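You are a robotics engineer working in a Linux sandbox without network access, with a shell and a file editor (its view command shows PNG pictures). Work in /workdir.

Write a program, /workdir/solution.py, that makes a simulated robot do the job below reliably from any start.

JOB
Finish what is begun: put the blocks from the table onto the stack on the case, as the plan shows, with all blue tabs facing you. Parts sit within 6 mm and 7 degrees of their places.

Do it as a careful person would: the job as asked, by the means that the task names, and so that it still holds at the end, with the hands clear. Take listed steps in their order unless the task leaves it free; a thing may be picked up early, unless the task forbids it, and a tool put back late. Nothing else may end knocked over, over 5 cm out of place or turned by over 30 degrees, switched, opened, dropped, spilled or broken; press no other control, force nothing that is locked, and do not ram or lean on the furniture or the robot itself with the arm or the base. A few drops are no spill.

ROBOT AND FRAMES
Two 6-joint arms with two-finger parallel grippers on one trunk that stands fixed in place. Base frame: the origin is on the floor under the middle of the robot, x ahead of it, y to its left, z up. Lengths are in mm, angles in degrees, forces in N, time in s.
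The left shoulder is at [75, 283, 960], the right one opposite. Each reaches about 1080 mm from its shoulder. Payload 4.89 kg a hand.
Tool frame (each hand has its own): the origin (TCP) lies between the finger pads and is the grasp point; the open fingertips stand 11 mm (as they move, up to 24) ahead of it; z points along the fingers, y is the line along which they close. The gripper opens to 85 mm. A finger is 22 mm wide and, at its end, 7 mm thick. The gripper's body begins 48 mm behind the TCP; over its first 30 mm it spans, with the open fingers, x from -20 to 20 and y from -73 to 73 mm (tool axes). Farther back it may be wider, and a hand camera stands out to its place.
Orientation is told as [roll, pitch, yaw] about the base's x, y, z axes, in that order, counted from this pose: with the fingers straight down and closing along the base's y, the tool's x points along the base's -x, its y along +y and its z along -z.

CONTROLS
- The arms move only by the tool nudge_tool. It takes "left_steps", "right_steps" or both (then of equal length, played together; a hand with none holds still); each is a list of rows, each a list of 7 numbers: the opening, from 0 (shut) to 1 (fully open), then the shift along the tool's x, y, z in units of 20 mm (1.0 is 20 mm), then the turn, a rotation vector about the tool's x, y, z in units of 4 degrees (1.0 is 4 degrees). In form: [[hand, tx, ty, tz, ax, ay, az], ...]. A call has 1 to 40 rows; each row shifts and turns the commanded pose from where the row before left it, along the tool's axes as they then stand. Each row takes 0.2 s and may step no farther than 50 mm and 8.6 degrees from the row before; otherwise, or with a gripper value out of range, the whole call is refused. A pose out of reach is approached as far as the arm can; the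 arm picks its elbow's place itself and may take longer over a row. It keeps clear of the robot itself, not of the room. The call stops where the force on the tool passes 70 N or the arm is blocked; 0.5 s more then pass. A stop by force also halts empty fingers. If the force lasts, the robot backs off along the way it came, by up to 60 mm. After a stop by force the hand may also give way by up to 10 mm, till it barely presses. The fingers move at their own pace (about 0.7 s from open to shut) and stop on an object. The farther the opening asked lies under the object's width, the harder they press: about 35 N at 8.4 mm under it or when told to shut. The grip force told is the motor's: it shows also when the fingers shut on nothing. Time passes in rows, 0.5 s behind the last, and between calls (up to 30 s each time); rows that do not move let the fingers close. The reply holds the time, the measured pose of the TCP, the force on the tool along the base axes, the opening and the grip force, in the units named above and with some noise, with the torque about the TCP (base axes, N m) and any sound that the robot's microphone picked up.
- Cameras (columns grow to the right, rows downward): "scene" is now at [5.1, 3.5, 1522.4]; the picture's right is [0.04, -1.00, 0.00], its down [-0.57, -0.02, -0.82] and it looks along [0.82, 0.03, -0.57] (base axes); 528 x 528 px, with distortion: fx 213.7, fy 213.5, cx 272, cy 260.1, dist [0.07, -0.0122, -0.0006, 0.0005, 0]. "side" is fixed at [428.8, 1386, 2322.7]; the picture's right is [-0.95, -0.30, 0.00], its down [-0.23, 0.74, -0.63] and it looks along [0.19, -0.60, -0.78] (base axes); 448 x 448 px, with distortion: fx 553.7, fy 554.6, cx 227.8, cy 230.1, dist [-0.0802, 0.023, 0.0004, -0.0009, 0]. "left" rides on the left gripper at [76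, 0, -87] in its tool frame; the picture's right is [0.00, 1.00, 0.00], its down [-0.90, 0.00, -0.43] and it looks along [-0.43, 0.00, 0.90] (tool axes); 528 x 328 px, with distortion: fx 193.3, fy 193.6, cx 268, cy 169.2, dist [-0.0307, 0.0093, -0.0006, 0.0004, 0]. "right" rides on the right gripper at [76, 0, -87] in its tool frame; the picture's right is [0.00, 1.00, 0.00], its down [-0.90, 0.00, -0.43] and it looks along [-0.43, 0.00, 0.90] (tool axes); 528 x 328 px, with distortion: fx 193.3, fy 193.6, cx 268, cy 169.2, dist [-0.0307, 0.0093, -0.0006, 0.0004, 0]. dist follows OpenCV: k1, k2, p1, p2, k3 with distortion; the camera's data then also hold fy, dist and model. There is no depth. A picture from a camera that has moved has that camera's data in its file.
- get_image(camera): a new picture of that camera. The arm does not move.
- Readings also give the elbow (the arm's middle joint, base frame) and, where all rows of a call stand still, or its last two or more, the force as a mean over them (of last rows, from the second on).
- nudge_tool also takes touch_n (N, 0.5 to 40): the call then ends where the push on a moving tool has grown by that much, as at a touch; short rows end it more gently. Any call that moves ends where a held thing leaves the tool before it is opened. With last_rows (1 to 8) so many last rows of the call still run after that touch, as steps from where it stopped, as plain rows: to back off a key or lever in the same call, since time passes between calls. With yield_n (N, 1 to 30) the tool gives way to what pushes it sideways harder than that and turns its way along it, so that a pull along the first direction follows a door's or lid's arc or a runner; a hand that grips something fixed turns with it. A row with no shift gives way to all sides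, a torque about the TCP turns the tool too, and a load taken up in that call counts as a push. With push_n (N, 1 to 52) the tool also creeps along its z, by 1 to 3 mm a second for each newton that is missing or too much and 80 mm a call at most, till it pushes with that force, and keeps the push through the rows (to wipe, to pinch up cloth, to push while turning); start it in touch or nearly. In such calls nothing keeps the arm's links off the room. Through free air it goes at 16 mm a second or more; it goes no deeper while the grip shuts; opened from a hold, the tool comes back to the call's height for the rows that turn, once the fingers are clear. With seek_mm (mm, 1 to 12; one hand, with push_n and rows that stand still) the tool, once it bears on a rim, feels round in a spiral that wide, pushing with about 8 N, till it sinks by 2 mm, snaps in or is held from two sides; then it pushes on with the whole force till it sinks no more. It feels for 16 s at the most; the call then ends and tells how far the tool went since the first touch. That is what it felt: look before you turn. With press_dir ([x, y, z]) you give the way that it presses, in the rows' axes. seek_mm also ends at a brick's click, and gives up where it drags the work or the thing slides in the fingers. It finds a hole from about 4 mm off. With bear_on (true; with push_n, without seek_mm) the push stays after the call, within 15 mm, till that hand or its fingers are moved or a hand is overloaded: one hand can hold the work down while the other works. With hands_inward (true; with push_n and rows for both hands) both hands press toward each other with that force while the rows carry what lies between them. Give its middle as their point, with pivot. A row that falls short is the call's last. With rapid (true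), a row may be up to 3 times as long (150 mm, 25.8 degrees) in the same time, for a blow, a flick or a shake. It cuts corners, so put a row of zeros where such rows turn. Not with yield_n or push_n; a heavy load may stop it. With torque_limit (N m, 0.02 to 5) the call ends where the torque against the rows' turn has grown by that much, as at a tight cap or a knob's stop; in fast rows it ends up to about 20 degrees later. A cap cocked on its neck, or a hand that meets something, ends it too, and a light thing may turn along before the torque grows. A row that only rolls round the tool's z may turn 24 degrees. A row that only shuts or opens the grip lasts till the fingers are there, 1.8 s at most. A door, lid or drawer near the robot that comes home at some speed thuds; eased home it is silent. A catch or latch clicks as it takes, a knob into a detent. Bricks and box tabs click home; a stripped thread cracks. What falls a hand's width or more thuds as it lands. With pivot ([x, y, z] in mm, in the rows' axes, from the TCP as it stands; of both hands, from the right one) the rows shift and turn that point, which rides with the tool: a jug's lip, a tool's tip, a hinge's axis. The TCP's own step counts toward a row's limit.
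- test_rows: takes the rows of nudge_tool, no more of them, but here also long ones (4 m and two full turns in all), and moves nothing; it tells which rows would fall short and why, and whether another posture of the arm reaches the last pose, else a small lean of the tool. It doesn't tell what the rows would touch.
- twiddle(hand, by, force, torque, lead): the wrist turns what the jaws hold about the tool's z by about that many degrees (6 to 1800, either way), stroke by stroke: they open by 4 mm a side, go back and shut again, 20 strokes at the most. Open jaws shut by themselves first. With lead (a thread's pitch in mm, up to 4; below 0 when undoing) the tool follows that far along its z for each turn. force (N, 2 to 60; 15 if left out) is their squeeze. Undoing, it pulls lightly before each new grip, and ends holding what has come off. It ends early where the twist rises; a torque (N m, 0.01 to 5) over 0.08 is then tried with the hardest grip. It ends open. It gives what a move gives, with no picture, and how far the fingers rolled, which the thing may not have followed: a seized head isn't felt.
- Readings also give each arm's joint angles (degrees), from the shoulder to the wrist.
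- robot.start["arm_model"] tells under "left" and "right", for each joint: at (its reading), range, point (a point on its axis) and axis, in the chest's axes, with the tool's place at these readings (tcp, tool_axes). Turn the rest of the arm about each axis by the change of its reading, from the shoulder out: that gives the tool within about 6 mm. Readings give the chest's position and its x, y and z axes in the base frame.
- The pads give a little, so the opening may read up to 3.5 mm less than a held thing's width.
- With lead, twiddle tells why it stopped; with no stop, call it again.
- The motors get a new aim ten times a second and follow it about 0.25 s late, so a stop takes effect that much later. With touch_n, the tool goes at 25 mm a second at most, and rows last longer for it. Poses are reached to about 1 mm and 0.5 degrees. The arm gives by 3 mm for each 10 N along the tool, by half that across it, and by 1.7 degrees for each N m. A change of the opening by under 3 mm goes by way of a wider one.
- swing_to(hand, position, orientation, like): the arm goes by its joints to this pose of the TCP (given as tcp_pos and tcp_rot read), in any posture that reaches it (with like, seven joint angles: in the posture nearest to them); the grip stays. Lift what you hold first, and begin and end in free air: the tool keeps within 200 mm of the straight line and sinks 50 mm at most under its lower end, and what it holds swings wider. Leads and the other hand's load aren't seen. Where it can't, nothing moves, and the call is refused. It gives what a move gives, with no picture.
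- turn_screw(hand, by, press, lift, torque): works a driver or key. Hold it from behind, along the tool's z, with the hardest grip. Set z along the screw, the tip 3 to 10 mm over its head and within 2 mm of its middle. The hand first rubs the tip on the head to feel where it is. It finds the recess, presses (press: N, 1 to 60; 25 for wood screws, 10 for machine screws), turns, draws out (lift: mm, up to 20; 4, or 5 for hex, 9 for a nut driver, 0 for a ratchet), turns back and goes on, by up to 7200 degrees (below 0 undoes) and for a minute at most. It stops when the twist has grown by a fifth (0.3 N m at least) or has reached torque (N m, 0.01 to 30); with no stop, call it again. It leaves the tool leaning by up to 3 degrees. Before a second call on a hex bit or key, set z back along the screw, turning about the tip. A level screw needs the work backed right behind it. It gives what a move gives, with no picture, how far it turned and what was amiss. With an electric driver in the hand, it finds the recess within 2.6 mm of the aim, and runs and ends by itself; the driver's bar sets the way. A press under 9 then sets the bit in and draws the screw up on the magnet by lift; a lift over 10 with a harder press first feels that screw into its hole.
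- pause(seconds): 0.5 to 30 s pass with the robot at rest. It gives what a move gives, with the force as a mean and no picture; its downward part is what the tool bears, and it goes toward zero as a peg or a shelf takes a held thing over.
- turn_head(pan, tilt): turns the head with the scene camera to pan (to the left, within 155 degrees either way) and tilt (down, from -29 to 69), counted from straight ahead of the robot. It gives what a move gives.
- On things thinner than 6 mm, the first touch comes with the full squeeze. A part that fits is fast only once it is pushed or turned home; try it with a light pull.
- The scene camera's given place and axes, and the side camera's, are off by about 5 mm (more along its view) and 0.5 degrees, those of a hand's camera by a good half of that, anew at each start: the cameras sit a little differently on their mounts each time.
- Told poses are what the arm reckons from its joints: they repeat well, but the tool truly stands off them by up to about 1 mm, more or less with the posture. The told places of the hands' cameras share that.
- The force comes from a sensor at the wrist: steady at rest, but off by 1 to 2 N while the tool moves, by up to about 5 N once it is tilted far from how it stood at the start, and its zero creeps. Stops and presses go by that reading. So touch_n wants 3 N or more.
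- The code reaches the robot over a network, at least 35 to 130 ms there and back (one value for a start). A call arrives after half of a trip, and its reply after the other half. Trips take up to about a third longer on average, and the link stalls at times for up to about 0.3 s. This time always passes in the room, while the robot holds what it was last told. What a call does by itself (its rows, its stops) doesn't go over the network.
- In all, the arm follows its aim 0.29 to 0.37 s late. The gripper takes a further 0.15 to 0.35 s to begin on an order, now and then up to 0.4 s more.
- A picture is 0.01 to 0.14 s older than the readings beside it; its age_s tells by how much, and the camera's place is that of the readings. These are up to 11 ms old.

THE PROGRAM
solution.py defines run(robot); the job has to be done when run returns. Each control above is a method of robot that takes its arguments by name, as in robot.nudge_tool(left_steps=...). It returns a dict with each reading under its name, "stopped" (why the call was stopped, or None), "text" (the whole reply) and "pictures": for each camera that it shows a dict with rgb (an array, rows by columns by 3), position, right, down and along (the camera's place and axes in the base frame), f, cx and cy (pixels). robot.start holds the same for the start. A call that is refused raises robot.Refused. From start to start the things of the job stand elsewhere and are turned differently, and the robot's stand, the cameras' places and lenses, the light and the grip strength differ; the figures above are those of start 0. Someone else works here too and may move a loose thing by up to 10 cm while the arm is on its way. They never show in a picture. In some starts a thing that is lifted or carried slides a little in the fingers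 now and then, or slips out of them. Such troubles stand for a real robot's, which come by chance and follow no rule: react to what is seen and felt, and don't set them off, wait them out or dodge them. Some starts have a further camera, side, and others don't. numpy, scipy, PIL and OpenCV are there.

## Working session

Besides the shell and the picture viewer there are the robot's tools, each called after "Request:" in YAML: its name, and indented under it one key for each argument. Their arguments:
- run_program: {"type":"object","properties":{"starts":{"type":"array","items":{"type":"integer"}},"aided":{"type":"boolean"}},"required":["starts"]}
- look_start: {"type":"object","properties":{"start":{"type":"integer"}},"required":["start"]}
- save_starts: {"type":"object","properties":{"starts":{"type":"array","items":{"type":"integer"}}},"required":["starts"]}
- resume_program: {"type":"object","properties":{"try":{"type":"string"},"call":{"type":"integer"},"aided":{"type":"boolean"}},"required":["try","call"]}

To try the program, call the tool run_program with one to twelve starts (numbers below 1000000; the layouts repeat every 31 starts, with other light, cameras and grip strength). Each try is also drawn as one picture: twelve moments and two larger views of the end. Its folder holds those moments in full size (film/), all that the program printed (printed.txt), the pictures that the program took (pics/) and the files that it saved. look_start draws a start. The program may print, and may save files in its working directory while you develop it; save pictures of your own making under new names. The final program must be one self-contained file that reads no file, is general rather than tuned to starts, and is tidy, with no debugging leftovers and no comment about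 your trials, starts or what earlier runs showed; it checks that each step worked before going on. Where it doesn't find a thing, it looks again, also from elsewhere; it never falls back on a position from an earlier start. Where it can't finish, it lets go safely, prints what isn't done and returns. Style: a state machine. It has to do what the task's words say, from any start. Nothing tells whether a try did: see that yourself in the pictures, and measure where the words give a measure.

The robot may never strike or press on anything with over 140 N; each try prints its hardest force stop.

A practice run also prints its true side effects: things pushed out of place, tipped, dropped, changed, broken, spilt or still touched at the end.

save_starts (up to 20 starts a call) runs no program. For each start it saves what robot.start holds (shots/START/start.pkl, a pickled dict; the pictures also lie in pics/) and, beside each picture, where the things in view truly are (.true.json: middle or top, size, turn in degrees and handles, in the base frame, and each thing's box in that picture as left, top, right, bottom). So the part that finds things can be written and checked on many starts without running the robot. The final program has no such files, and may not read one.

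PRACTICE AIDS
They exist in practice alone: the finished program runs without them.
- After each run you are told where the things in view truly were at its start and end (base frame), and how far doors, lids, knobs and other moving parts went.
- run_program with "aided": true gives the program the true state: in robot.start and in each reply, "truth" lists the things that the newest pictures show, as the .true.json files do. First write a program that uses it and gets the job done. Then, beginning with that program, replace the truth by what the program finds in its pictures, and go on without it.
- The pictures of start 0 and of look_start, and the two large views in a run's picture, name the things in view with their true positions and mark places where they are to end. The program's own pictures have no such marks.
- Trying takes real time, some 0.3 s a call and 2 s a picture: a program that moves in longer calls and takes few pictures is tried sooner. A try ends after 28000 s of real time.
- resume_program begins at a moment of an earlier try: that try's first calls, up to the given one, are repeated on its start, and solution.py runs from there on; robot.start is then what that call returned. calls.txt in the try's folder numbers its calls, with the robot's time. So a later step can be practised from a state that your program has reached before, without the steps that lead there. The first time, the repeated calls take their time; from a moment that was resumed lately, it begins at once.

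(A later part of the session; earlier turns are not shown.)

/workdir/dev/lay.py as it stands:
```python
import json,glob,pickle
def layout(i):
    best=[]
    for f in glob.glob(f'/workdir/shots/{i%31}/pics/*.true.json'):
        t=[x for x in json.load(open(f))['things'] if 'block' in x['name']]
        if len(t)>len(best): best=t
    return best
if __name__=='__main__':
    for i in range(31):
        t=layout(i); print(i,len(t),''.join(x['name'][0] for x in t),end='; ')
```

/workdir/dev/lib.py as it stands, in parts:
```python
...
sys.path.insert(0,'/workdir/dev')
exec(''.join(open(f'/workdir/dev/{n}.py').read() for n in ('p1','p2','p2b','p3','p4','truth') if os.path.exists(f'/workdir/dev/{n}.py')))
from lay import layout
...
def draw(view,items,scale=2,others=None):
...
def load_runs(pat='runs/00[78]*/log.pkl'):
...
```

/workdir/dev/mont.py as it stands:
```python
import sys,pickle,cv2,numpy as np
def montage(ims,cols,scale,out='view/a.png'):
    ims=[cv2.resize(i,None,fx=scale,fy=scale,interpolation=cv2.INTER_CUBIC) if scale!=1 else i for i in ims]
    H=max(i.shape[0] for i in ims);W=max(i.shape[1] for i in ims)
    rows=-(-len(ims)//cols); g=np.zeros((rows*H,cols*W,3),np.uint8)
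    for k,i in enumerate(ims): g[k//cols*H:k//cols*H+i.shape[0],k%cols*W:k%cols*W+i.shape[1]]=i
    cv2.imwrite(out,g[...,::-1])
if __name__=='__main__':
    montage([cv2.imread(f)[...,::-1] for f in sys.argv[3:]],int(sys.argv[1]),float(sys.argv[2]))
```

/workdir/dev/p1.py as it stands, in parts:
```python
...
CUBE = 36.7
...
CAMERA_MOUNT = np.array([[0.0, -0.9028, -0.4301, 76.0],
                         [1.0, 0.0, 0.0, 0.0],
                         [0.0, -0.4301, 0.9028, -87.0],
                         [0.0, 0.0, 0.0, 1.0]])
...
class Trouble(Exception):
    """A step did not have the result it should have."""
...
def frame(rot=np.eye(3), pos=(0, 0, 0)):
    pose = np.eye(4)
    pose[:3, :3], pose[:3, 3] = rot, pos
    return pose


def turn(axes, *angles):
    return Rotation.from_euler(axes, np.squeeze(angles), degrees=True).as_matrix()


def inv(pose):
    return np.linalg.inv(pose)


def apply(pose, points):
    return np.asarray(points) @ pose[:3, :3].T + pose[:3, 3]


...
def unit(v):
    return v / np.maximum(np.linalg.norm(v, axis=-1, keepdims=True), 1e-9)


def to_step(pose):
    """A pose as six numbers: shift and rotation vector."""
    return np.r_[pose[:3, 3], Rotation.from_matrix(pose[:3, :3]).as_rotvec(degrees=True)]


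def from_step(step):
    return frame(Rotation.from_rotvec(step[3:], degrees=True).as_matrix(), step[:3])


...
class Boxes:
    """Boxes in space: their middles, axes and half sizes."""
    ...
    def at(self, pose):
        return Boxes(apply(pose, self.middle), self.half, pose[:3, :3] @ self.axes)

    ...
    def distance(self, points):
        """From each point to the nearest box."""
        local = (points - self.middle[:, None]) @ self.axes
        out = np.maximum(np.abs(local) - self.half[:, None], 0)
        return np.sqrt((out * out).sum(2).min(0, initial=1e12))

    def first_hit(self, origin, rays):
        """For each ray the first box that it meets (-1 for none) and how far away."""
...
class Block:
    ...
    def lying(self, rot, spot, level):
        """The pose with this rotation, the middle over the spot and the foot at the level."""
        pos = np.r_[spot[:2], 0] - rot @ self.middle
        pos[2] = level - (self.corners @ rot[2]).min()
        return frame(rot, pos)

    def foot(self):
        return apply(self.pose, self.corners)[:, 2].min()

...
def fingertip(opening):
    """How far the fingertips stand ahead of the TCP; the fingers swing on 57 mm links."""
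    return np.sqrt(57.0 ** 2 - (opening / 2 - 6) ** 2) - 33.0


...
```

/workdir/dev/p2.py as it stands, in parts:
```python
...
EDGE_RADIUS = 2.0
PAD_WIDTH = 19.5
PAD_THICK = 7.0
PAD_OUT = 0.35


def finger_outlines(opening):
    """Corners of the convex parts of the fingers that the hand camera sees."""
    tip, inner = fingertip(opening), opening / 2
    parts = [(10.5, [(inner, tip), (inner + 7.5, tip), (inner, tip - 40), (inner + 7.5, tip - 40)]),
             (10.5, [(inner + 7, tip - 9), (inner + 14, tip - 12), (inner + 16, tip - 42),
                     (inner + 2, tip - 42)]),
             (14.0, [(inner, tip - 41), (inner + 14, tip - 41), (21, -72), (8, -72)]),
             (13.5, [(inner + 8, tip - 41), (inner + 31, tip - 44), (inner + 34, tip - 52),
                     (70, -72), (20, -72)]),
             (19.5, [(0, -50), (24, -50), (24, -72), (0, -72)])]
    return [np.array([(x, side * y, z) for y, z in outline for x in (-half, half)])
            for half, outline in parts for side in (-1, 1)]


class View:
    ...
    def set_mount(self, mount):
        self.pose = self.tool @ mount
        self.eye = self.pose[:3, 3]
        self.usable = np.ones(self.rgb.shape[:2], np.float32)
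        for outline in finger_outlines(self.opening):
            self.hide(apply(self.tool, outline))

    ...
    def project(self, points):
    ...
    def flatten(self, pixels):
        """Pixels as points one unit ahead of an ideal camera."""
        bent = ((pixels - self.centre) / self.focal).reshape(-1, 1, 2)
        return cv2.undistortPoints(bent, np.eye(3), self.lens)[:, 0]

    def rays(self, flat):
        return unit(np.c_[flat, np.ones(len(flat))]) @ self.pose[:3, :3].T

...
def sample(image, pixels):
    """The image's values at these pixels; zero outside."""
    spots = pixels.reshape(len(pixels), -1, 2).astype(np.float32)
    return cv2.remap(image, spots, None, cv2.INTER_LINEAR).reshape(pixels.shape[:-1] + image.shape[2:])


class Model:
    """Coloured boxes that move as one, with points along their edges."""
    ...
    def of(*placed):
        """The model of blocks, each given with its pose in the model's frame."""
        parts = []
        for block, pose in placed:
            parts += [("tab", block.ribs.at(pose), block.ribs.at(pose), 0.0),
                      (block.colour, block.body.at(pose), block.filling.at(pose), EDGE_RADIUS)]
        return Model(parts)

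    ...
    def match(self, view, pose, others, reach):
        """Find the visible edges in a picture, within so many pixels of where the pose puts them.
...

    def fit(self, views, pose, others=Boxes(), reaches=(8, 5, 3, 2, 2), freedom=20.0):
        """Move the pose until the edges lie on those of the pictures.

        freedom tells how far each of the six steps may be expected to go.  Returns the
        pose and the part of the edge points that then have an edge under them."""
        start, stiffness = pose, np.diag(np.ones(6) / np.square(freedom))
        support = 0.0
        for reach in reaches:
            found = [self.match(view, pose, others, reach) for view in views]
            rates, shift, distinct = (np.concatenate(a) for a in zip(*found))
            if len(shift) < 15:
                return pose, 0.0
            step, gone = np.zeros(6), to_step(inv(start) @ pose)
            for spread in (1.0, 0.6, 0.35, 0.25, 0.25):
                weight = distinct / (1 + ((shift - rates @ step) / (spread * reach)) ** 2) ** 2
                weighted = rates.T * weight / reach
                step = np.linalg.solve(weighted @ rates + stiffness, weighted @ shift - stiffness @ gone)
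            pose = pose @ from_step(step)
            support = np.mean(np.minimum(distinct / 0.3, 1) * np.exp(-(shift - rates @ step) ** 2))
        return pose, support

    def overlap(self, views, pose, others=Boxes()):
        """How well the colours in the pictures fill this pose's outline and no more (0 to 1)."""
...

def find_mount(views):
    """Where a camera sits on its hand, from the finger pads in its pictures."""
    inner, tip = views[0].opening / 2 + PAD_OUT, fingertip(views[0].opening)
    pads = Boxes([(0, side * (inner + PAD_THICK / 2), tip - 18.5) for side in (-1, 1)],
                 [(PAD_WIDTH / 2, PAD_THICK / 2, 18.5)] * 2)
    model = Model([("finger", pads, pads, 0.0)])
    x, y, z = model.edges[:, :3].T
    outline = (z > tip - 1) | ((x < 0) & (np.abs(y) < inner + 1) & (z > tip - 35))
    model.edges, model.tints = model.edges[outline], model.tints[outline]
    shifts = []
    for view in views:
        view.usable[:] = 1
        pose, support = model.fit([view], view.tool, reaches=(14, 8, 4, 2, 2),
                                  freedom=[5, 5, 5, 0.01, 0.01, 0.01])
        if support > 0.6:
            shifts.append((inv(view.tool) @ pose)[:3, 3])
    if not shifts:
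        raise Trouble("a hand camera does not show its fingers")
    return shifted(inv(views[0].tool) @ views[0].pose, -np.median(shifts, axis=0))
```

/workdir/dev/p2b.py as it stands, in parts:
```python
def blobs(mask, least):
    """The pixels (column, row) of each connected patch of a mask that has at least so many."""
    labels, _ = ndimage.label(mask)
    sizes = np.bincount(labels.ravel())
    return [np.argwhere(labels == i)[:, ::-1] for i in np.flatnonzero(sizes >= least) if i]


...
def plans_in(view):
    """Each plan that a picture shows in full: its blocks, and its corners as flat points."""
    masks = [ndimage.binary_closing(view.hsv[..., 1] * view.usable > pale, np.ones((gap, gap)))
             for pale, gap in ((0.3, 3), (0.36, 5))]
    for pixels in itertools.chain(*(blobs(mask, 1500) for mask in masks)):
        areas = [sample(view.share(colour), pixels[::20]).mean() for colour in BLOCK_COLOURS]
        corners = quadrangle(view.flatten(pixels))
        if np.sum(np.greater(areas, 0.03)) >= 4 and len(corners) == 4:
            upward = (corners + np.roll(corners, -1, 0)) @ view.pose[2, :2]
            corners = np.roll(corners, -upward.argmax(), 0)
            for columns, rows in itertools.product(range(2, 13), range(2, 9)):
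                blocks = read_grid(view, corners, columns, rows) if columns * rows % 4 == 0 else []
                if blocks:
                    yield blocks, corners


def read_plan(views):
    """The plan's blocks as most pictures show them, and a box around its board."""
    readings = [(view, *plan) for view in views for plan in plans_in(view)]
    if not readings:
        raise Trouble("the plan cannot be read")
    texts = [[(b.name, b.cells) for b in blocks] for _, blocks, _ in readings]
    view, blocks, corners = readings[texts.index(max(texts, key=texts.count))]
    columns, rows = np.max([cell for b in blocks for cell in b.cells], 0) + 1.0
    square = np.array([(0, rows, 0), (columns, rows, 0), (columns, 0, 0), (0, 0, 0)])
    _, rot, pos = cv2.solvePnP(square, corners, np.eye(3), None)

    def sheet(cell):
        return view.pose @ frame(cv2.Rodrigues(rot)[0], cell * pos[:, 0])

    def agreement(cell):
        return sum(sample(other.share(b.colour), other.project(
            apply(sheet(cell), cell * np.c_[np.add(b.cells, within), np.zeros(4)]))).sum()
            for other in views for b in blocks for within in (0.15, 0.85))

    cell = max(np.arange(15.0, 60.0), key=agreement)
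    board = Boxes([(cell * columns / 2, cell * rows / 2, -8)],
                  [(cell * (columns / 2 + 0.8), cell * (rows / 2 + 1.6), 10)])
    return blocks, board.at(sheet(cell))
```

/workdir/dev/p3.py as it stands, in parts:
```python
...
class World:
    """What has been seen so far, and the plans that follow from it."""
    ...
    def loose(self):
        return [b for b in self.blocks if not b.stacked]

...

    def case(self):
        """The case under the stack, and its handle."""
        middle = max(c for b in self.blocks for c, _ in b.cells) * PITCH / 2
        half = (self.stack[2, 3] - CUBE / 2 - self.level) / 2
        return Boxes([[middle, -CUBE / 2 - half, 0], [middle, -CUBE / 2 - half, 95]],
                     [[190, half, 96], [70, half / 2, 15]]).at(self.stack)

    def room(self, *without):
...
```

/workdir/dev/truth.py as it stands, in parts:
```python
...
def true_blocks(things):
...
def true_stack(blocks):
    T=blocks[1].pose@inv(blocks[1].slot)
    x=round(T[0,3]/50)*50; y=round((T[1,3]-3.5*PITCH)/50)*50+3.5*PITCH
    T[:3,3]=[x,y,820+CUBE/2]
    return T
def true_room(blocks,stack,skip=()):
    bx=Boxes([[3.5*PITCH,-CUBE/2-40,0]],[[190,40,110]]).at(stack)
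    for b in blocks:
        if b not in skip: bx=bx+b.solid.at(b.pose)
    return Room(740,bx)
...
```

View /workdir/view/a.png

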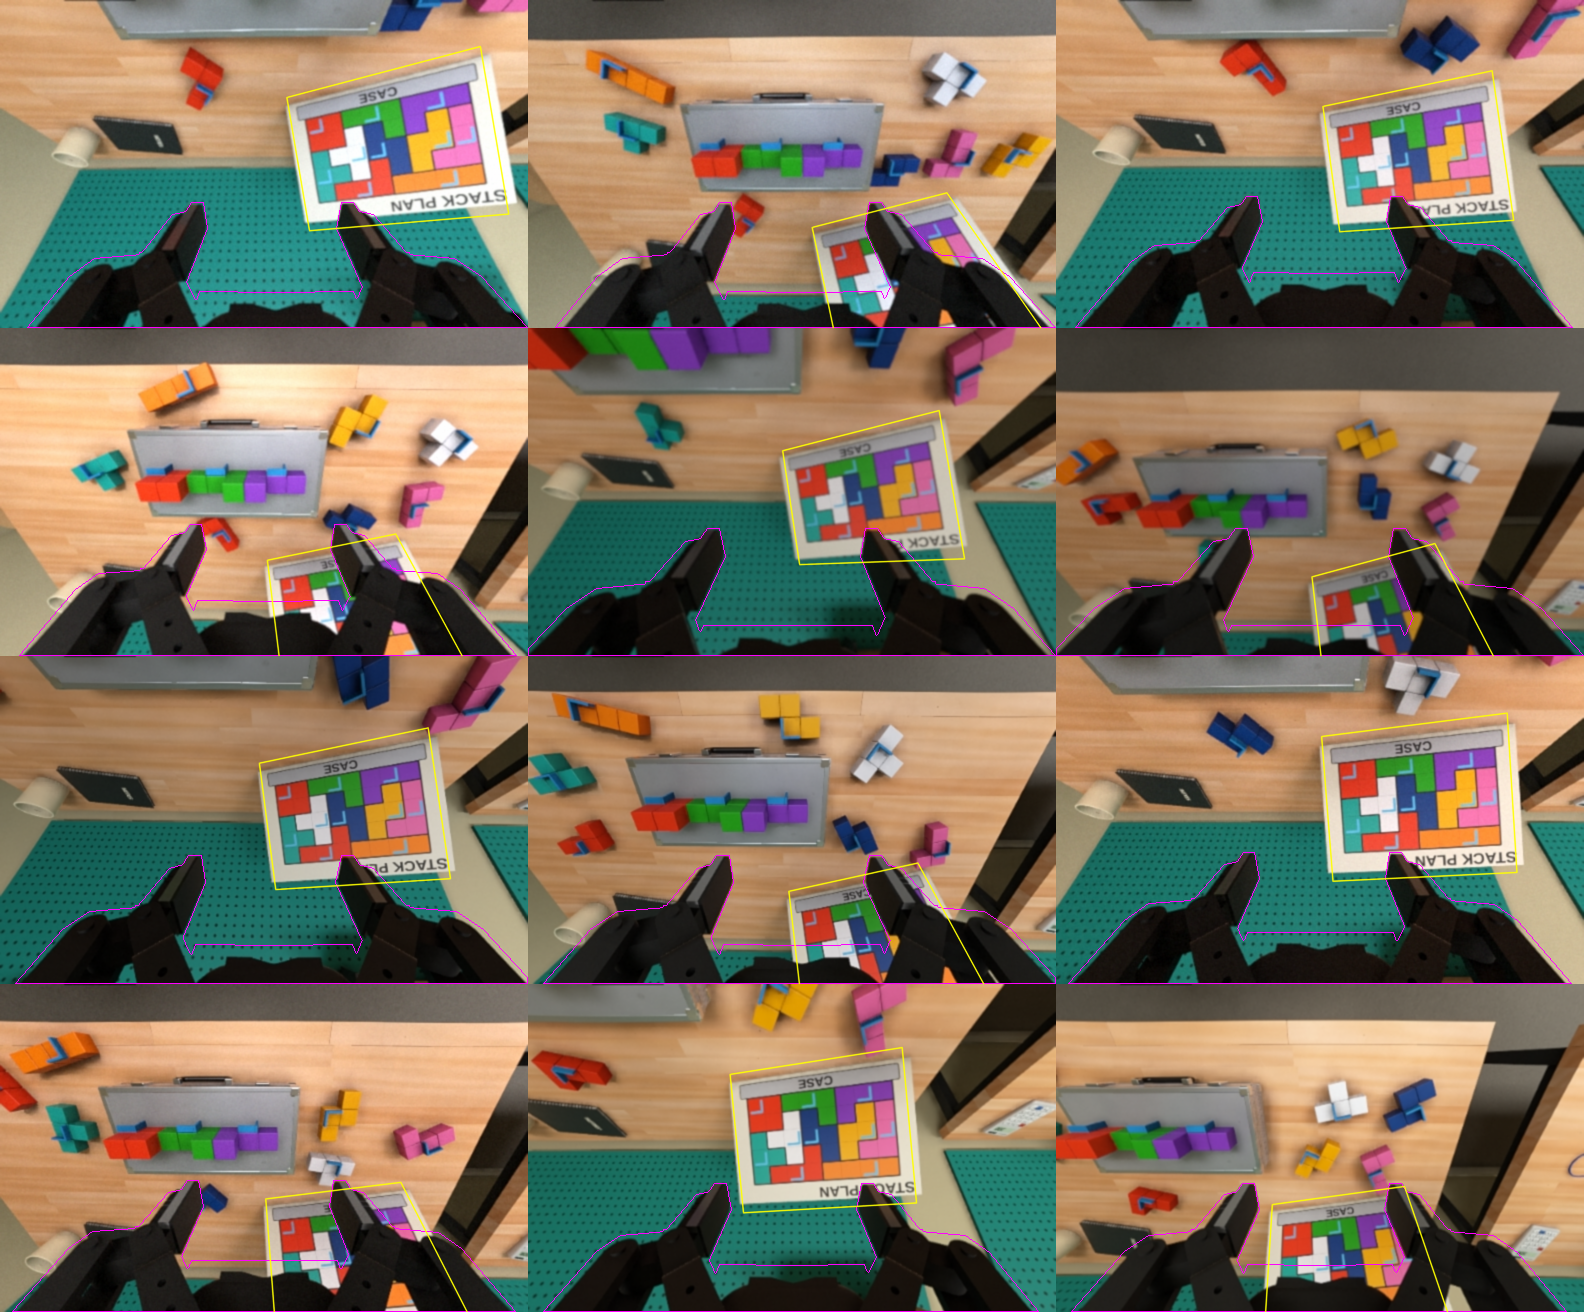

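```bash
cd /workdir && python - <<'E'
p=open('dev/p2b.py').read()
p=p.replace('''    view, blocks, corners = readings[texts.index(max(texts, key=texts.count))]
''','''    view, blocks, corners = readings[texts.index(max(texts, key=lambda t: (len(t), texts.count(t))))]
''')
p=p.replace('''                if blocks:
                    yield''','''                if len(blocks) >= 4:
                    yield''')
p=p.replace('''    board = Boxes([(cell * columns / 2, cell * rows / 2, -8)],
                  [(cell * (columns / 2 + 0.8), cell * (rows / 2 + 1.6), 10)])''','''    board = Boxes([(cell * columns / 2, cell * (rows / 2 + 0.2), -10)],
                  [(cell * (columns / 2 + 1.1), cell * (rows / 2 + 1.4), 10)])''')
p+='''

def sightings(views, colour, hidden):
    """Where patches of a colour that could be a block lie: (how many pictures agree, view, point).

    What the pictures show of the hidden boxes is left out."""
    found, shares = [], [view.share(colour) * view.usable for view in views]
    for view, share in zip(views, shares):
        pixels = np.argwhere(share > 0.5)
        mask = np.zeros(share.shape, bool)
        if len(pixels):
            mask[share > 0.5] = hidden.first_hit(view.eye, view.rays(view.flatten(pixels[:, ::-1])))[0] < 0
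        mask = ndimage.binary_closing(ndimage.binary_opening(mask, np.ones((4, 4))), np.ones((7, 7)))
        for pixels in blobs(mask, 120):
            flat = view.flatten(pixels)
            angles = (1 + (flat * flat).sum(1)) ** -1.5 / view.focal.prod()
            away = np.sqrt(5 * CUBE ** 2 / angles.sum()) * np.linspace(0.5, 1.3, 60)
            points = view.eye + np.outer(away, unit(angles @ view.rays(flat)))
            votes = sum(sample(s, other.project(points)) for other, s in zip(views, shares))
            found.append((votes.max(), view, points[votes > votes.max() - 0.5].mean(0)))
    return sorted(found, key=lambda sighting: -sighting[0])


def best_fit(model, views, guesses, others, freedom):
    """The best of the poses that the likeliest guesses (view, pose) lead to, and its merit."""
    guesses = sorted(guesses, key=lambda guess: -model.overlap([guess[0]], guess[1], others))[:30]
    poses = sorted((pose for _, pose in guesses), key=lambda pose: -model.overlap(views, pose, others))
    best = None, 0.0
    for pose in poses[:6]:
        pose, support = model.fit(views, pose, others, freedom, (9, 6, 4, 3, 2, 2))
        merit = np.sqrt(support * model.overlap(views, pose, others))
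        if merit > best[1]:
            best = pose, merit
    return best
'''
open('dev/p2b.py','w').write(p)
p=open('dev/p2.py').read()
p=p.replace('''    def fit(self, views, pose, others=Boxes(), reaches=(8, 5, 3, 2, 2), freedom=20.0):
        """Move the pose until the edges lie on those of the pictures.

        freedom tells how far each of the six steps may be expected to go.  Returns the
        pose and the part of the edge points that then have an edge under them."""
        start, stiffness = pose, np.diag(np.ones(6) / np.square(freedom))
        support = 0.0
''','''    def fit(self, views, pose, others, freedom, reaches=(8, 5, 3, 2, 2), axes=np.eye(3)):
        """Move the pose until the edges lie on those of the pictures.

        freedom tells how far it may be expected to shift along the axes and turn about them.
        Returns the pose and the part of the edge points that then have an edge under them."""
        strain = np.kron(np.eye(2), pose[:3, :3].T @ axes) / freedom
        start, stiffness, support = pose, strain @ strain.T, 0.0
''')
p=p.replace('''        pose, support = model.fit([view], view.tool, reaches=(14, 8, 4, 2, 2),
                                  freedom=[5, 5, 5, 0.01, 0.01, 0.01])
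''','''        pose, support = model.fit([view], view.tool, Boxes(), [5, 5, 5, 0.01, 0.01, 0.01], (14, 8, 4, 2, 2))
''')
open('dev/p2.py','w').write(p)
E
cat > dev/p3b.py <<'E'


# ---------------------------------------------------------------- finding things

UPRIGHT = turn("xz", 90, -90)
RESTING = [20, 20, 3, 0.2, 0.2, 20]
STANDING = [20, 20, 20, 0.02, 0.02, 10]
SURE = 0.62
LIKELY = 0.45


def find_stack(world, views):
    """Find the stack's frame from its lowest blocks, and which blocks stand in it."""
    options = []
    for block in world.blocks:
        if min(r for _, r in block.cells) == 0:
            rots = [turn("z", yaw) @ UPRIGHT for yaw in range(-60, 61, 10)]
            guesses = [(view, frame(rot, point - rot @ block.middle))
                       for _, view, point in sightings(views, block.colour, world.board)[:8] for rot in rots]
            pose, merit = best_fit(Model.of((block, frame())), views, guesses, world.board, STANDING)
            DBG('stack',block.colour,merit)
            if merit > LIKELY:
                options.append((merit, pose @ inv(block.slot)))
    if not options:
        raise Trouble("the stack is not to be seen")
    stack = max(options, key=lambda option: option[0])[1]
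    standing = [b for b in world.blocks
                if Model.of((b, b.slot)).overlap(views, stack, world.board) > 0.3]
    DBG(np.array([Model.of((b, b.slot)).overlap(views, stack, world.board) for b in world.blocks]))
    world.stack = Model.of(*((b, b.slot) for b in standing)).fit(views, stack, world.board, STANDING)[0]
    for block in world.blocks:
        block.stacked = block in standing
        block.pose = world.stack @ block.slot if block.stacked else None


def find_level(world, views):
    """The table's height, roughly, from the blocks that lie on it."""
    heights = [point[2] for block in world.loose()
               for votes, _, point in sightings(views, block.colour, world.board)[:3] if votes > 1.5]
    if not heights:
        raise Trouble("no loose block is to be seen")
    return np.median(heights) - CUBE / 2


def find_block(world, block, views):
    """The pose of a loose block on the table or on the case, or None."""
    model, others = Model.of((block, frame())), world.room(block).boxes
    seen, rests = sightings(views, block.colour, others), block.rests()
    best = None, LIKELY
    for group in (rests[:1], rests[1:]):
        guesses = []
        for (_, view, point), rest, level in itertools.product(seen, group, (world.level, world.case_top())):
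            height = apply(block.lying(rest, point, level), block.middle)[2]
            stretch = (height - view.eye[2]) / (point - view.eye)[2]
            spot = view.eye + stretch * (point - view.eye)
            if 0.6 < stretch < 1.4 and world.surface(spot) == level:
                guesses += [(view, block.lying(turn("z", yaw) @ rest, spot, level)) for yaw in range(0, 360, 15)]
        best = max(best, best_fit(model, views, guesses, others, RESTING), key=lambda found: found[1])
        DBG(block.colour,len(seen),len(guesses),round(best[1],2))
        if best[1] > SURE:
            break
    return best[0]


def find_spots(world, views):
    """Points of the table that are well away from its edges and from foreign things."""
    grid = np.mgrid[300:1400:25, -1100:1100:25].astype(float)
    points = np.c_[grid.reshape(2, -1).T, np.full(grid[0].size, world.level)]
    boxes, wood, looks = world.room().boxes, 0, 0
    for view in views:
        pixels = view.project(points)
        shown = sample(view.usable, pixels) * (boxes.first_hit(view.eye, unit(points - view.eye))[0] < 0)
        wood, looks = wood + shown * sample(view.share("wood"), pixels), looks + shown
    table = (wood > 0.4 * looks) | (boxes.distance(points) < np.where(looks > 0.5, 20, 70))
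    labels, _ = ndimage.label(ndimage.distance_transform_edt(table.reshape(grid[0].shape), 25) >= 100)
    return grid[:, labels == np.bincount(labels[labels > 0], minlength=2)[1:].argmax() + 1].T
E
python - <<'E'
p=open('/workdir/dev/p3.py').read()
p=p.replace('''    def case(self):
''','''    def case_top(self):
        return self.stack[2, 3] - CUBE / 2

    def surface(self, spot):
        """The height of what lies under this spot: the case or the table."""
        on_case = self.case().distance(np.array([[*spot[:2], self.case_top()]]))[0] < 1
        return self.case_top() if on_case else self.level

    def case(self):
''').replace("half = (self.stack[2, 3] - CUBE / 2 - self.level) / 2","half = (self.case_top() - self.level) / 2")
open('/workdir/dev/p3.py','w').write(p)
E
sed -i "s/'p3','p4'/'p3','p3b','p4'/" dev/lib.py; echo 'def DBG(*a): pass' >> dev/lib.py
cat > dev/t12.py <<'E'
exec(open('dev/lib.py').read())
def DBG(*a): print('  ',*a,end=';')
R=load_runs()
ims=[]
for L in R:
    V=[l['view'] for l in L if l['tag']=='survey']; B=true_blocks(L[0]['things']); T={b.name:b for b in B}
    t=time.time(); w=World([]); w.blocks,w.board=read_plan(V); find_stack(w,V); w.level=find_level(w,V)
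    print('\n',L[0]['run'],len(w.blocks),'stack',to_step(inv(true_stack(B))@w.stack),len(w.standing()),'level',round(w.level,1),round(time.time()-t,1))
    for b in w.loose():
        t=time.time(); b.pose=find_block(w,b,V); print(None if b.pose is None else to_step(inv(T[b.name].pose)@b.pose).round(1),round(time.time()-t,1))
    w.spots=find_spots(w,V)
    for k in (0,7):
        im=draw(V[k],[w.room().boxes],1)
        for p in V[k].project(np.c_[w.spots,np.full(len(w.spots),740)]): cv2.circle(im,(int(p[0]),int(p[1])),1,(0,0,255),-1)
        ims.append(im)
montage(ims[:12],3,1)
E
python dev/t12.py
```

```text
   stack red 0.4269193487949523;   stack green 0.5853488870841602;   stack purple 0.6409013861992321;   [0.04 0.67 0.   0.01 0.62 0.   0.01 0.64 0.02 0.24];
 007_start0/ 10 stack [0.25 0.32 0.28 0.   0.   0.  ] 3 level 738.8 4.1
   red 9 216 0.65;[ 0.3 -1.   0.3  0.  -0.   0.1] 2.0
   orange 4 72 0.65;[ 0.3 -0.8  0.5 -0.   0.   0.2] 1.0
   yellow 3 72 0.65;[-2.1  2.9 -1.9 -0.   0.   0.6] 0.8
   teal 13 120 0.69;[-0.5  0.2 -1.2  0.   0.   0.1] 1.9
   blue 6 72 0.61;   blue 6 648 0.61;[ 3.   1.1  0.8 -0.   0.  -0.3] 4.2
   pink 4 72 0.66;[ 1.1 -4.3 -0.4 -0.   0.   1.1] 1.2
   white 25 192 0.6;   white 25 1512 0.6;[-2.5 -2.6 -1.2  0.   0.   0.5] 7.2
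   stack red 0.36669642003387065;   stack green 0.5749178057519317;   stack purple 0.6817969131588538;   [0.02 0.68 0.   0.   0.61 0.   0.   0.71 0.02 0.24];
 008_start15 10 stack [-0.95 -0.09  1.71  0.   -0.18  0.  ] 3 level 732.3 4.2
   red 9 216 0.65;[-1.2  1.1 -1.8 -0.  -0.  -0.3] 2.0
   orange 6 96 0.53;   orange 6 480 0.53;[-0.5 -2.2 -3.3  0.  -0.  -0.2] 2.8
   yellow 3 72 0.65;[-0.3 -1.2 -1.6  0.   0.  -0.2] 1.1
   teal 17 120 0.71;[ 0.9 -0.2 -3.8  0.   0.   0.8] 1.9
   blue 6 144 0.65;[-0.3 -0.1 -2.7  0.  -0.  -0.3] 2.0
   pink 5 120 0.64;[ 0.3  2.6  0.3 -0.  -0.  -1. ] 1.7
   white 26 192 0.69;[-1.4 -0.2 -0.8  0.  -0.   0.1] 3.1
   stack red 0.6863760536528375;   stack green 0.6158926765078796;   stack purple 0.6217185285155831;   [0.01 0.73 0.   0.   0.65 0.03 0.   0.66 0.02 0.15];
 008_start16 10 stack [-0.07  0.48  2.85  0.   -0.1   0.  ] 3 level 737.0 4.1
   red 5 120 0.68;[ 0.7  2.3 -1.1  0.   0.   0.3] 1.1
   orange 3 72 0.67;[-1.7 -2.8 -0.3  0.   0.  -0.5] 0.9
   yellow 3 72 0.67;[-2.5  1.3  0.7  0.  -0.   0.4] 1.0
   teal 16 144 0.69;[-0.1 -2.7 -1.8  0.  -0.  -0.1] 2.4
   blue 6 120 0.62;   blue 6 888 0.62;[-0.9 -3.4 -0.2 -0.  -0.  -0. ] 4.7
   pink 5 120 0.63;[ 1.5  2.6  1.2 -0.  -0.  -0.2] 2.1
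   white 22 288 0.71;[ 3.1  1.4  1.   0.  -0.  -0.6] 3.3
   stack red 0.6481543694067334;   stack green 0.569201954023978;   stack purple 0.6285075339161051;   [0.02 0.7  0.   0.   0.63 0.   0.   0.66 0.   0.21];
 008_start18 10 stack [-0.33 -2.    5.11 -0.    0.14  0.  ] 3 level 736.3 4.0
   red 5 120 0.69;[ 0.2 -4.5 -4.   0.   0.  -0.1] 1.3
   orange 7 96 0.65;[-0.9  4.4 -4.   0.  -0.  -0.6] 1.0
   yellow 3 72 0.67;[ 4.4 -0.9 -2.7  0.  -0.  -0.6] 1.0
   teal 14 96 0.72;[-5.1  0.7 -4.5  0.  -0.  -0. ] 1.8
   blue 6 144 0.61;   blue 6 1320 0.61;[-2.5 -1.2 -2.3 -0.  -0.   0.6] 6.3
   pink 5 120 0.59;   pink 5 960 0.59;[-0.6 -1.8  0.2  0.  -0.   0.5] 6.3
   white 17 288 0.61;   white 17 2064 0.61;[-1.1  2.9 -2.8 -0.   0.  -0.6] 9.8
   stack red 0.6672767766417894;   stack green 0.6021171043728403;   stack purple 0.6808073709745014;   [0.   0.68 0.   0.   0.64 0.   0.   0.67 0.   0.21];
 008_start3/ 10 stack [-0.71 -0.62  2.02  0.   -0.15  0.  ] 3 level 734.1 3.7
   red 3 72 0.67;[-1.5  1.1 -2.  -0.  -0.   0.5] 0.7
   orange 7 96 0.66;[-2.3 -2.  -2.   0.   0.   0.1] 1.1
   yellow 3 72 0.69;[ 1.1  1.9 -0.8  0.   0.  -0.3] 1.2
   teal 16 144 0.71;[ 0.1 -2.  -2.9  0.  -0.  -0.4] 1.9
   blue 8 192 0.66;[-1.1  0.4 -3.2  0.  -0.   0.7] 3.0
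   pink 3 72 0.71;[ 0.3 -1.1  0.5  0.  -0.  -0.3] 1.3
   white 28 408 0.74;[-1.2  1.3 -2.4  0.  -0.   0.4] 4.4
   stack red 0.6189376343599712;   stack green 0.5724528950135278;   stack purple 0.6427142325772316;   [0.01 0.68 0.   0.04 0.62 0.   0.   0.68 0.   0.13];
 008_start33 10 stack [ 1.02 -0.68  2.47  0.   -0.03  0.  ] 3 level 740.4 3.5
   red 5 120 0.6;   red 5 960 0.6;[-1.4  1.  -1.1 -0.   0.  -0.1] 3.8
   orange 10 72 0.68;[-1.8 -0.3 -0.8  0.  -0.   0.1] 0.7
   yellow 7 168 0.64;[-2.1  2.5 -1.2  0.   0.   0.3] 1.8
   teal 15 168 0.63;[ 1.7  0.6 -1.9  0.  -0.  -0.7] 1.7
   blue 4 72 0.64;[-2.9 -0.2 -1.5  0.  -0.  -0.5] 1.2
   pink 6 144 0.62;[ 1.   1.5 -2.6  0.  -0.   0.4] 2.1
   white 13 168 0.65;[ 2.8 -0.8 -0.6  0.   0.   0.4] 2.6
   stack red 0.7299071021387259;   stack green 0.6326136881213502;   stack purple 0.665317098862384;   [0.04 0.76 0.   0.   0.68 0.   0.   0.67 0.03 0.16];
 008_start39 10 stack [-0.52  0.64  2.51  0.   -0.02  0.  ] 3 level 742.3 4.4
   red 7 168 0.71;[-2.2  1.4  0.2  0.  -0.   0.1] 1.7
   orange 5 72 0.71;[-1.3 -1.3  0.6  0.   0.  -0.4] 0.9
   yellow 3 72 0.77;[ 1.  -2.4  0.9  0.   0.  -0.1] 1.1
   teal 19 168 0.75;[ 1.2  0.9  0.2  0.   0.  -0.4] 2.1
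   blue 6 144 0.76;[-0.7 -3.3 -0.4  0.  -0.   0.3] 2.4
   pink 6 144 0.7;[ 0.7 -3.6 -0.4  0.  -0.   0. ] 2.4
   white 21 360 0.76;[-1.2  3.5  0.9 -0.   0.   0.2] 3.5
```

View /workdir/view/a.png

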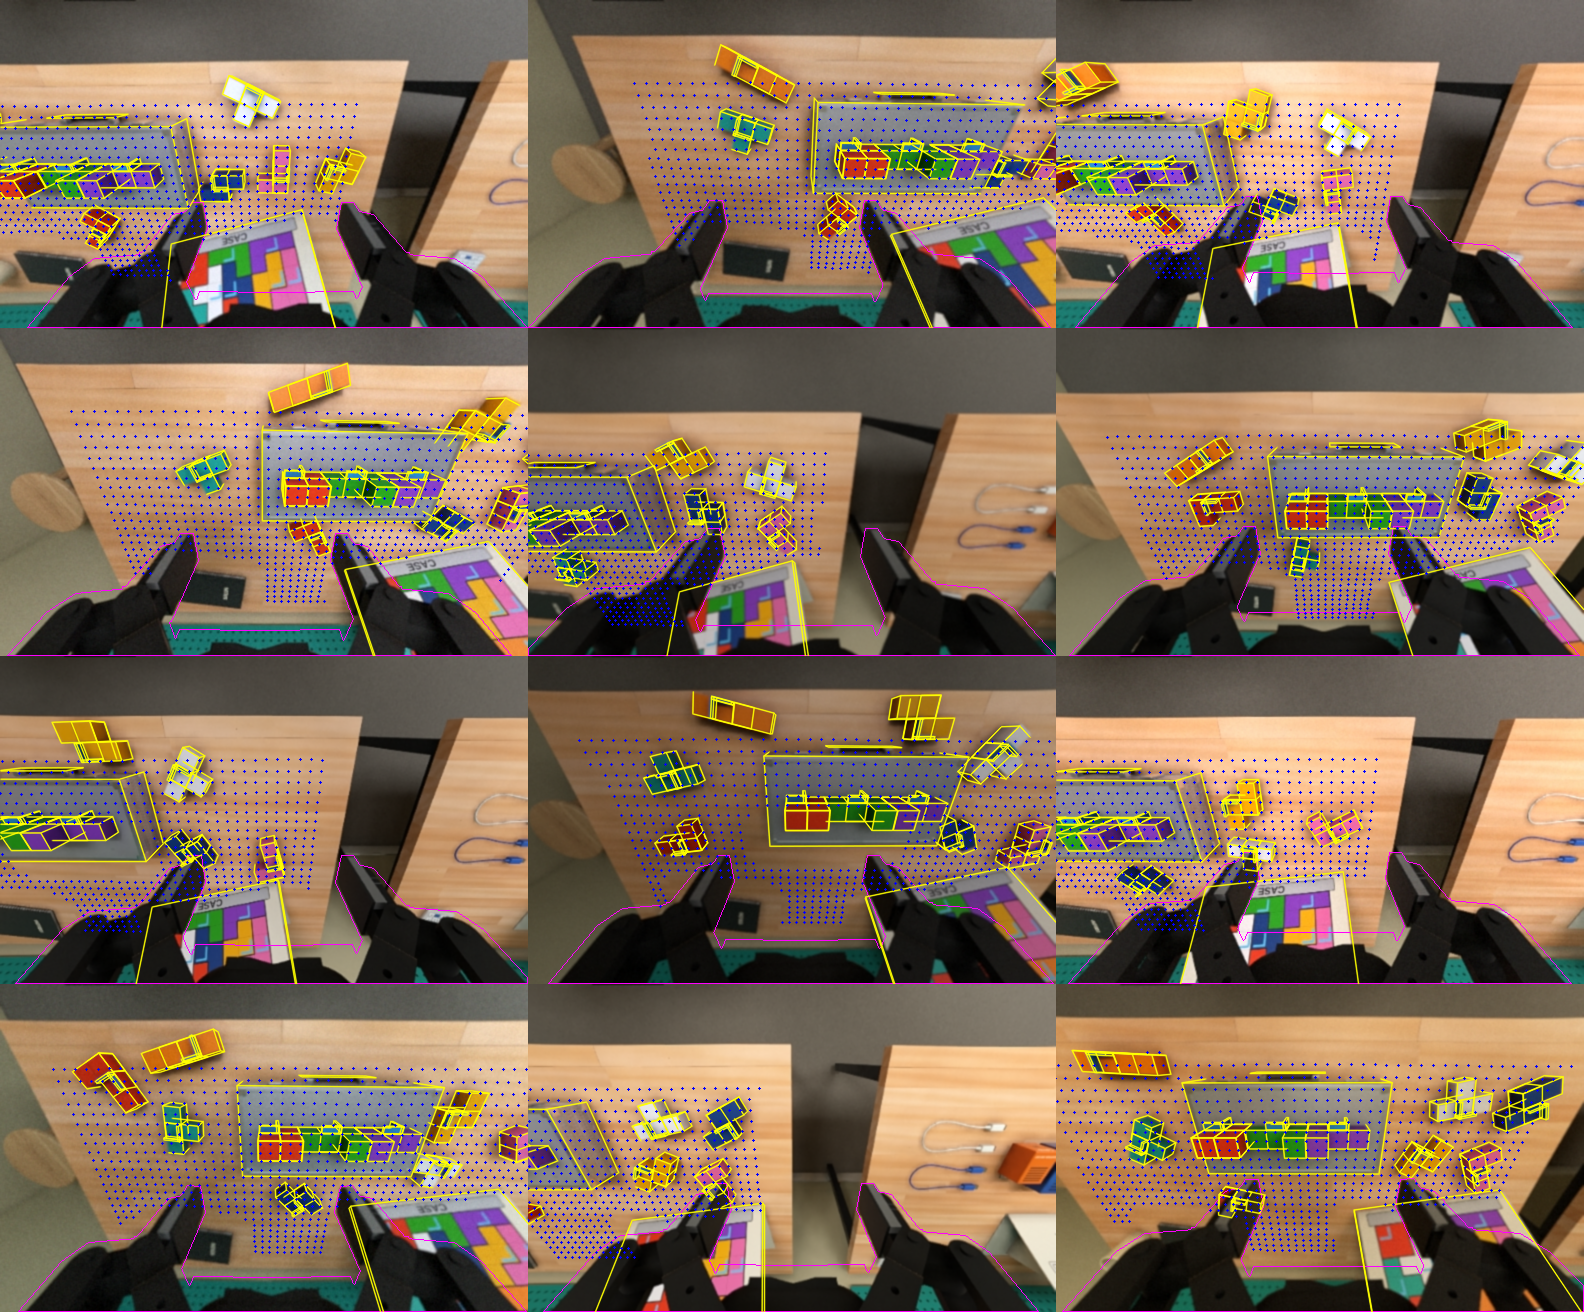

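```bash
cd /workdir && cat > dev/t13.py <<'E'
exec(open('dev/lib.py').read())
R=load_runs()
def adj(T):
    # step in frame A expressed in frame B where T = inv(B)@A
    J=np.zeros((6,6))
    for k in range(6):
        e=np.zeros(6); e[k]=1e-3; J[:,k]=to_step(T@from_step(e)@inv(T))/1e-3
    return J
A=[]
for L in R:
    for side in ('left','right'):
        ls=[l for l in L if l['side']==side and l['tag'] in ('survey','hover')]
        m0=m=ls[0]['mount']; items=[]
        for l in ls:
            B=true_blocks(l['things']); bx=true_room(B,true_stack(B)).boxes
            for b in B:
                if l['tag']=='survey' or (not b.stacked and np.linalg.norm(b.pose[:3,3]-apply(l['pose'],[0,0,80]))<70):
                    items.append((l,b,Model.of((b,frame())),true_room(B,true_stack(B),[b]).boxes))
        for reach in (4,3,2,2):
            for l in ls: l['view'].set_mount(m)
            H=np.zeros((6,6)); g=np.zeros(6)
            for l,b,mod,oth in items:
                r,s,d=mod.match(l['view'],b.pose,oth,reach)
                r=-r@adj(inv(b.pose)@l['pose']@frame(pos=m[:3,3])); w=d/(1+(s/(0.4*reach))**2)**2
                H+=(r.T*w)@r; g+=(r.T*w)@s
            st=np.linalg.solve(H,g); P=frame(pos=m[:3,3]); m=P@from_step(st)@inv(P)@m
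        P=frame(pos=CAMERA_MOUNT[:3,3]); e=to_step(inv(P)@m@inv(CAMERA_MOUNT)@P)
        err=apply(m0@inv(m),[0,0,30])-[0,0,30]
        A.append(np.r_[e,err]); print(L[0]['run'],side,e,m0[:3,3]-CAMERA_MOUNT[:3,3],'err at tab',err)
print(np.mean(A,0),np.std(A,0))
E
python dev/t13.py; python - <<'E'
import pickle
L=pickle.load(open('/workdir/runs/008_start3/log.pkl','rb'))
print([l['things'][l['load']] for l in L if l['tag']=='above'][:2])
E
```

```text
007_start0/ left [ 2.88 -1.99 -1.02 -0.14 -0.12  0.37] [ 3.5  -2.43 -0.38] err at tab [ 0.88 -0.23  0.82]
007_start0/ right [-0.64  2.36  1.51  0.03  0.14 -0.01] [0.68 1.99 1.9 ] err at tab [ 1.05 -0.33  0.21]
008_start15 left [ 1.52  0.49 -7.    0.08 -0.    0.03] [ 2.74  0.21 -6.37] err at tab [ 1.23 -0.07  0.64]
008_start15 right [ 2.08  2.98  3.    0.01 -0.12  0.29] [3.54 2.67 2.64] err at tab [ 1.69  0.1  -0.19]
008_start16 left [-1.29  2.4   3.65  0.05 -0.23 -0.17] [-0.48  2.38  3.76] err at tab [ 1.28 -0.15  0.42]
008_start16 right [ 0.69  0.42 -1.18  0.13 -0.19  0.06] [ 1.79  0.1  -1.67] err at tab [ 1.49  0.02 -0.24]
008_start18 left [ 0.16 -1.45 -0.19  0.24 -0.21 -0.32] [ 1.14 -1.61  0.23] err at tab [ 1.4  -0.08  0.69]
008_start18 right [ 1.53 -0.68 -2.51 -0.   -0.56  0.24] [ 2.31 -1.28 -2.18] err at tab [ 1.95 -0.28  1.08]
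008_start3/ left [-0.38  1.62 -5.49  0.2   0.15 -0.17] [ 2.24  1.45 -4.62] err at tab [2.3  0.04 0.68]
008_start3/ right [ 1.04 -0.12 -0.02  0.15 -0.07  0.05] [ 2.5  -1.    0.64] err at tab [ 1.6  -0.51  0.76]
008_start33 left [ 2.81  0.77 -4.51 -0.07 -0.27 -0.23] [ 3.54  1.54 -3.96] err at tab [1.3  0.31 0.91]
008_start33 right [-3.8  -2.78 -0.3  -0.1   0.09  0.11] [-2.5  -3.06  0.61] err at tab [ 1.12 -0.35  0.81]
008_start39 left [ 2.53 -1.79  1.45 -0.1  -0.25  0.03] [ 3.22 -1.17  1.32] err at tab [1.21 0.46 0.23]
008_start39 right [ 0.28  3.7  -3.23  0.13  0.05  0.21] [ 2.1   3.34 -3.43] err at tab [ 1.71  0.19 -0.26]
[ 0.67  0.42 -1.13  0.04 -0.11  0.03  1.44 -0.06  0.47] [1.76 1.94 3.02 0.12 0.19 0.2  0.37 0.26 0.43]
[{'name': 'zigzag block', 'centre': [802.0, 4.0, 966.0], 'size': [74.0, 112.0, 50.0], 'yaw': -93.0, 'tilt': 89, 'foot_top_z': [910.0, 1022.0]}]
```

```bash
cd /workdir && python - <<'E'
p=open('dev/p2.py').read()
i=p.index('def find_mount')
p=p[:i]+'''def find_mount(views):
    """Where a camera sits on its hand, from the finger pads in its pictures."""
    inner, tip = views[0].opening / 2 + PAD_INSET, fingertip(views[0].opening) - PAD_INSET
    pads = Boxes([(PAD_ASIDE, side * (inner + PAD_HALF[1]), tip - PAD_HALF[2]) for side in (-1, 1)],
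                 [PAD_HALF] * 2)
'''+p[p.index('    model = Model([("finger"'):]
p=p.replace('''PAD_WIDTH = 19.5
PAD_THICK = 7.0
PAD_OUT = 0.35
''','''
# The rounded finger pads, as the boxes that give the same outline in the hand camera.
PAD_HALF = (9.75, 3.5, 18.5)
PAD_ASIDE = -1.4
PAD_INSET = 0.4
''').replace('parts = [(10.5,','parts = [(11.5,')
open('dev/p2.py','w').write(p)
E
python dev/t13.py | tail -1
cat > dev/t14.py <<'E'
exec(open('dev/lib.py').read())
R=load_runs()
ims=[]
for tag in ('hover','lifted','above','low','placed'):
    E=[];S=[]
    for L in R:
        for l in L:
            if l['tag']!=tag: continue
            B=true_blocks(l['things']); v=l['view']
            b=B[l['load']] if l['load'] is not None else min(B[3:],key=lambda b:np.linalg.norm(b.pose[:3,3]-apply(l['pose'],[0,0,80])))
            st=[o for o in B if o.stacked and o is not b and o.foot()>800]
            oth=sum((o.solid.at(o.pose) for o in st),Boxes())
            m=Model.of((b,frame()))
            fr=[10,1,10,.3,15,.3] if l['load'] is not None else [10,10,10,5,5,5]
            p,q=m.fit([v],b.pose,oth,fr,axes=l['pose'][:3,:3])
            E.append(np.r_[to_step(inv(b.pose)@p),q,m.overlap([v],p,oth)])
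            if tag in('above','low','placed'):
                T=true_stack(B)@b.slot; ms=Model.of(*((o,inv(T)@o.pose) for o in st))
                ps,qs=ms.fit([v],T,b.solid.at(p),[5,5,5,.02,.02,.3])
                S.append(np.r_[to_step(inv(T)@ps),qs,ms.overlap([v],ps,b.solid.at(p))])
                if L is R[2] and tag==sys.argv[1]: ims.append(draw(v,[b.solid.at(p),ms.solid.at(ps)],1))
    E=np.array(E); print(tag,len(E),'\n',np.median(E,0),E.std(0),E[:,6:].min(0))
    if S: S=np.array(S); print(' stack',np.median(S,0),S.std(0),S[:,6:].min(0),'\n rel',(E-S)[:,:3].mean(0),(E-S)[:,:3].std(0))
montage(ims,3,1)
E
python dev/t14.py above
```

```text
[ 0.48  0.43 -1.14  0.04 -0.1   0.04  0.32 -0.06 -0.05] [1.66 1.93 3.05 0.12 0.18 0.19 0.38 0.27 0.43]
hover 52 
 [-0.17 -0.08 -0.04 -0.13 -0.13 -0.05  0.84  0.76] [0.65 0.52 0.62 0.44 0.57 0.43 0.05 0.05] [0.7  0.57]
lifted 52 
 [-0.11 -0.12  0.62 -0.01 -0.11  0.04  0.79  0.76] [0.57 0.42 0.71 0.12 0.54 0.09 0.06 0.07] [0.64 0.5 ]
above 43 
 [-0.17 -0.03  0.98 -0.01  0.22  0.01  0.74  0.73] [0.6  0.53 0.84 0.03 1.1  0.07 0.07 0.07] [0.6  0.53]
 stack [-0.07 -0.88  0.78  0.    0.03  0.    0.68  0.33] [0.61 0.63 0.75 0.   0.12 0.01 0.06 0.08] [0.55 0.23] 
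 rel [-0.12  1.02  0.2 ] [0.65 0.62 0.85]
low 42 
 [-0.16 -0.14  1.3  -0.01 -0.25  0.02  0.74  0.7 ] [0.62 0.5  0.97 0.03 1.31 0.05 0.06 0.07] [0.63 0.54]
 stack [-0.16 -0.45  1.08 -0.    0.03  0.    0.63  0.32] [0.61 0.69 0.63 0.   0.11 0.   0.06 0.1 ] [0.5  0.21] 
 rel [-0.05  0.42  0.03] [0.6 0.7 1.1]
placed 42 
 [-0.34 -0.2   0.7   0.32 -0.05  0.    0.77  0.7 ] [0.92 0.68 1.33 1.04 1.18 0.55 0.11 0.13] [0.19 0.  ]
 stack [-0.12 -0.18  1.2  -0.    0.02  0.    0.67  0.29] [0.75 0.69 0.69 0.   0.1  0.01 0.06 0.14] [0.55 0.18] 
 rel [-0.13  0.05 -0.79] [1.03 0.78 1.53]
```

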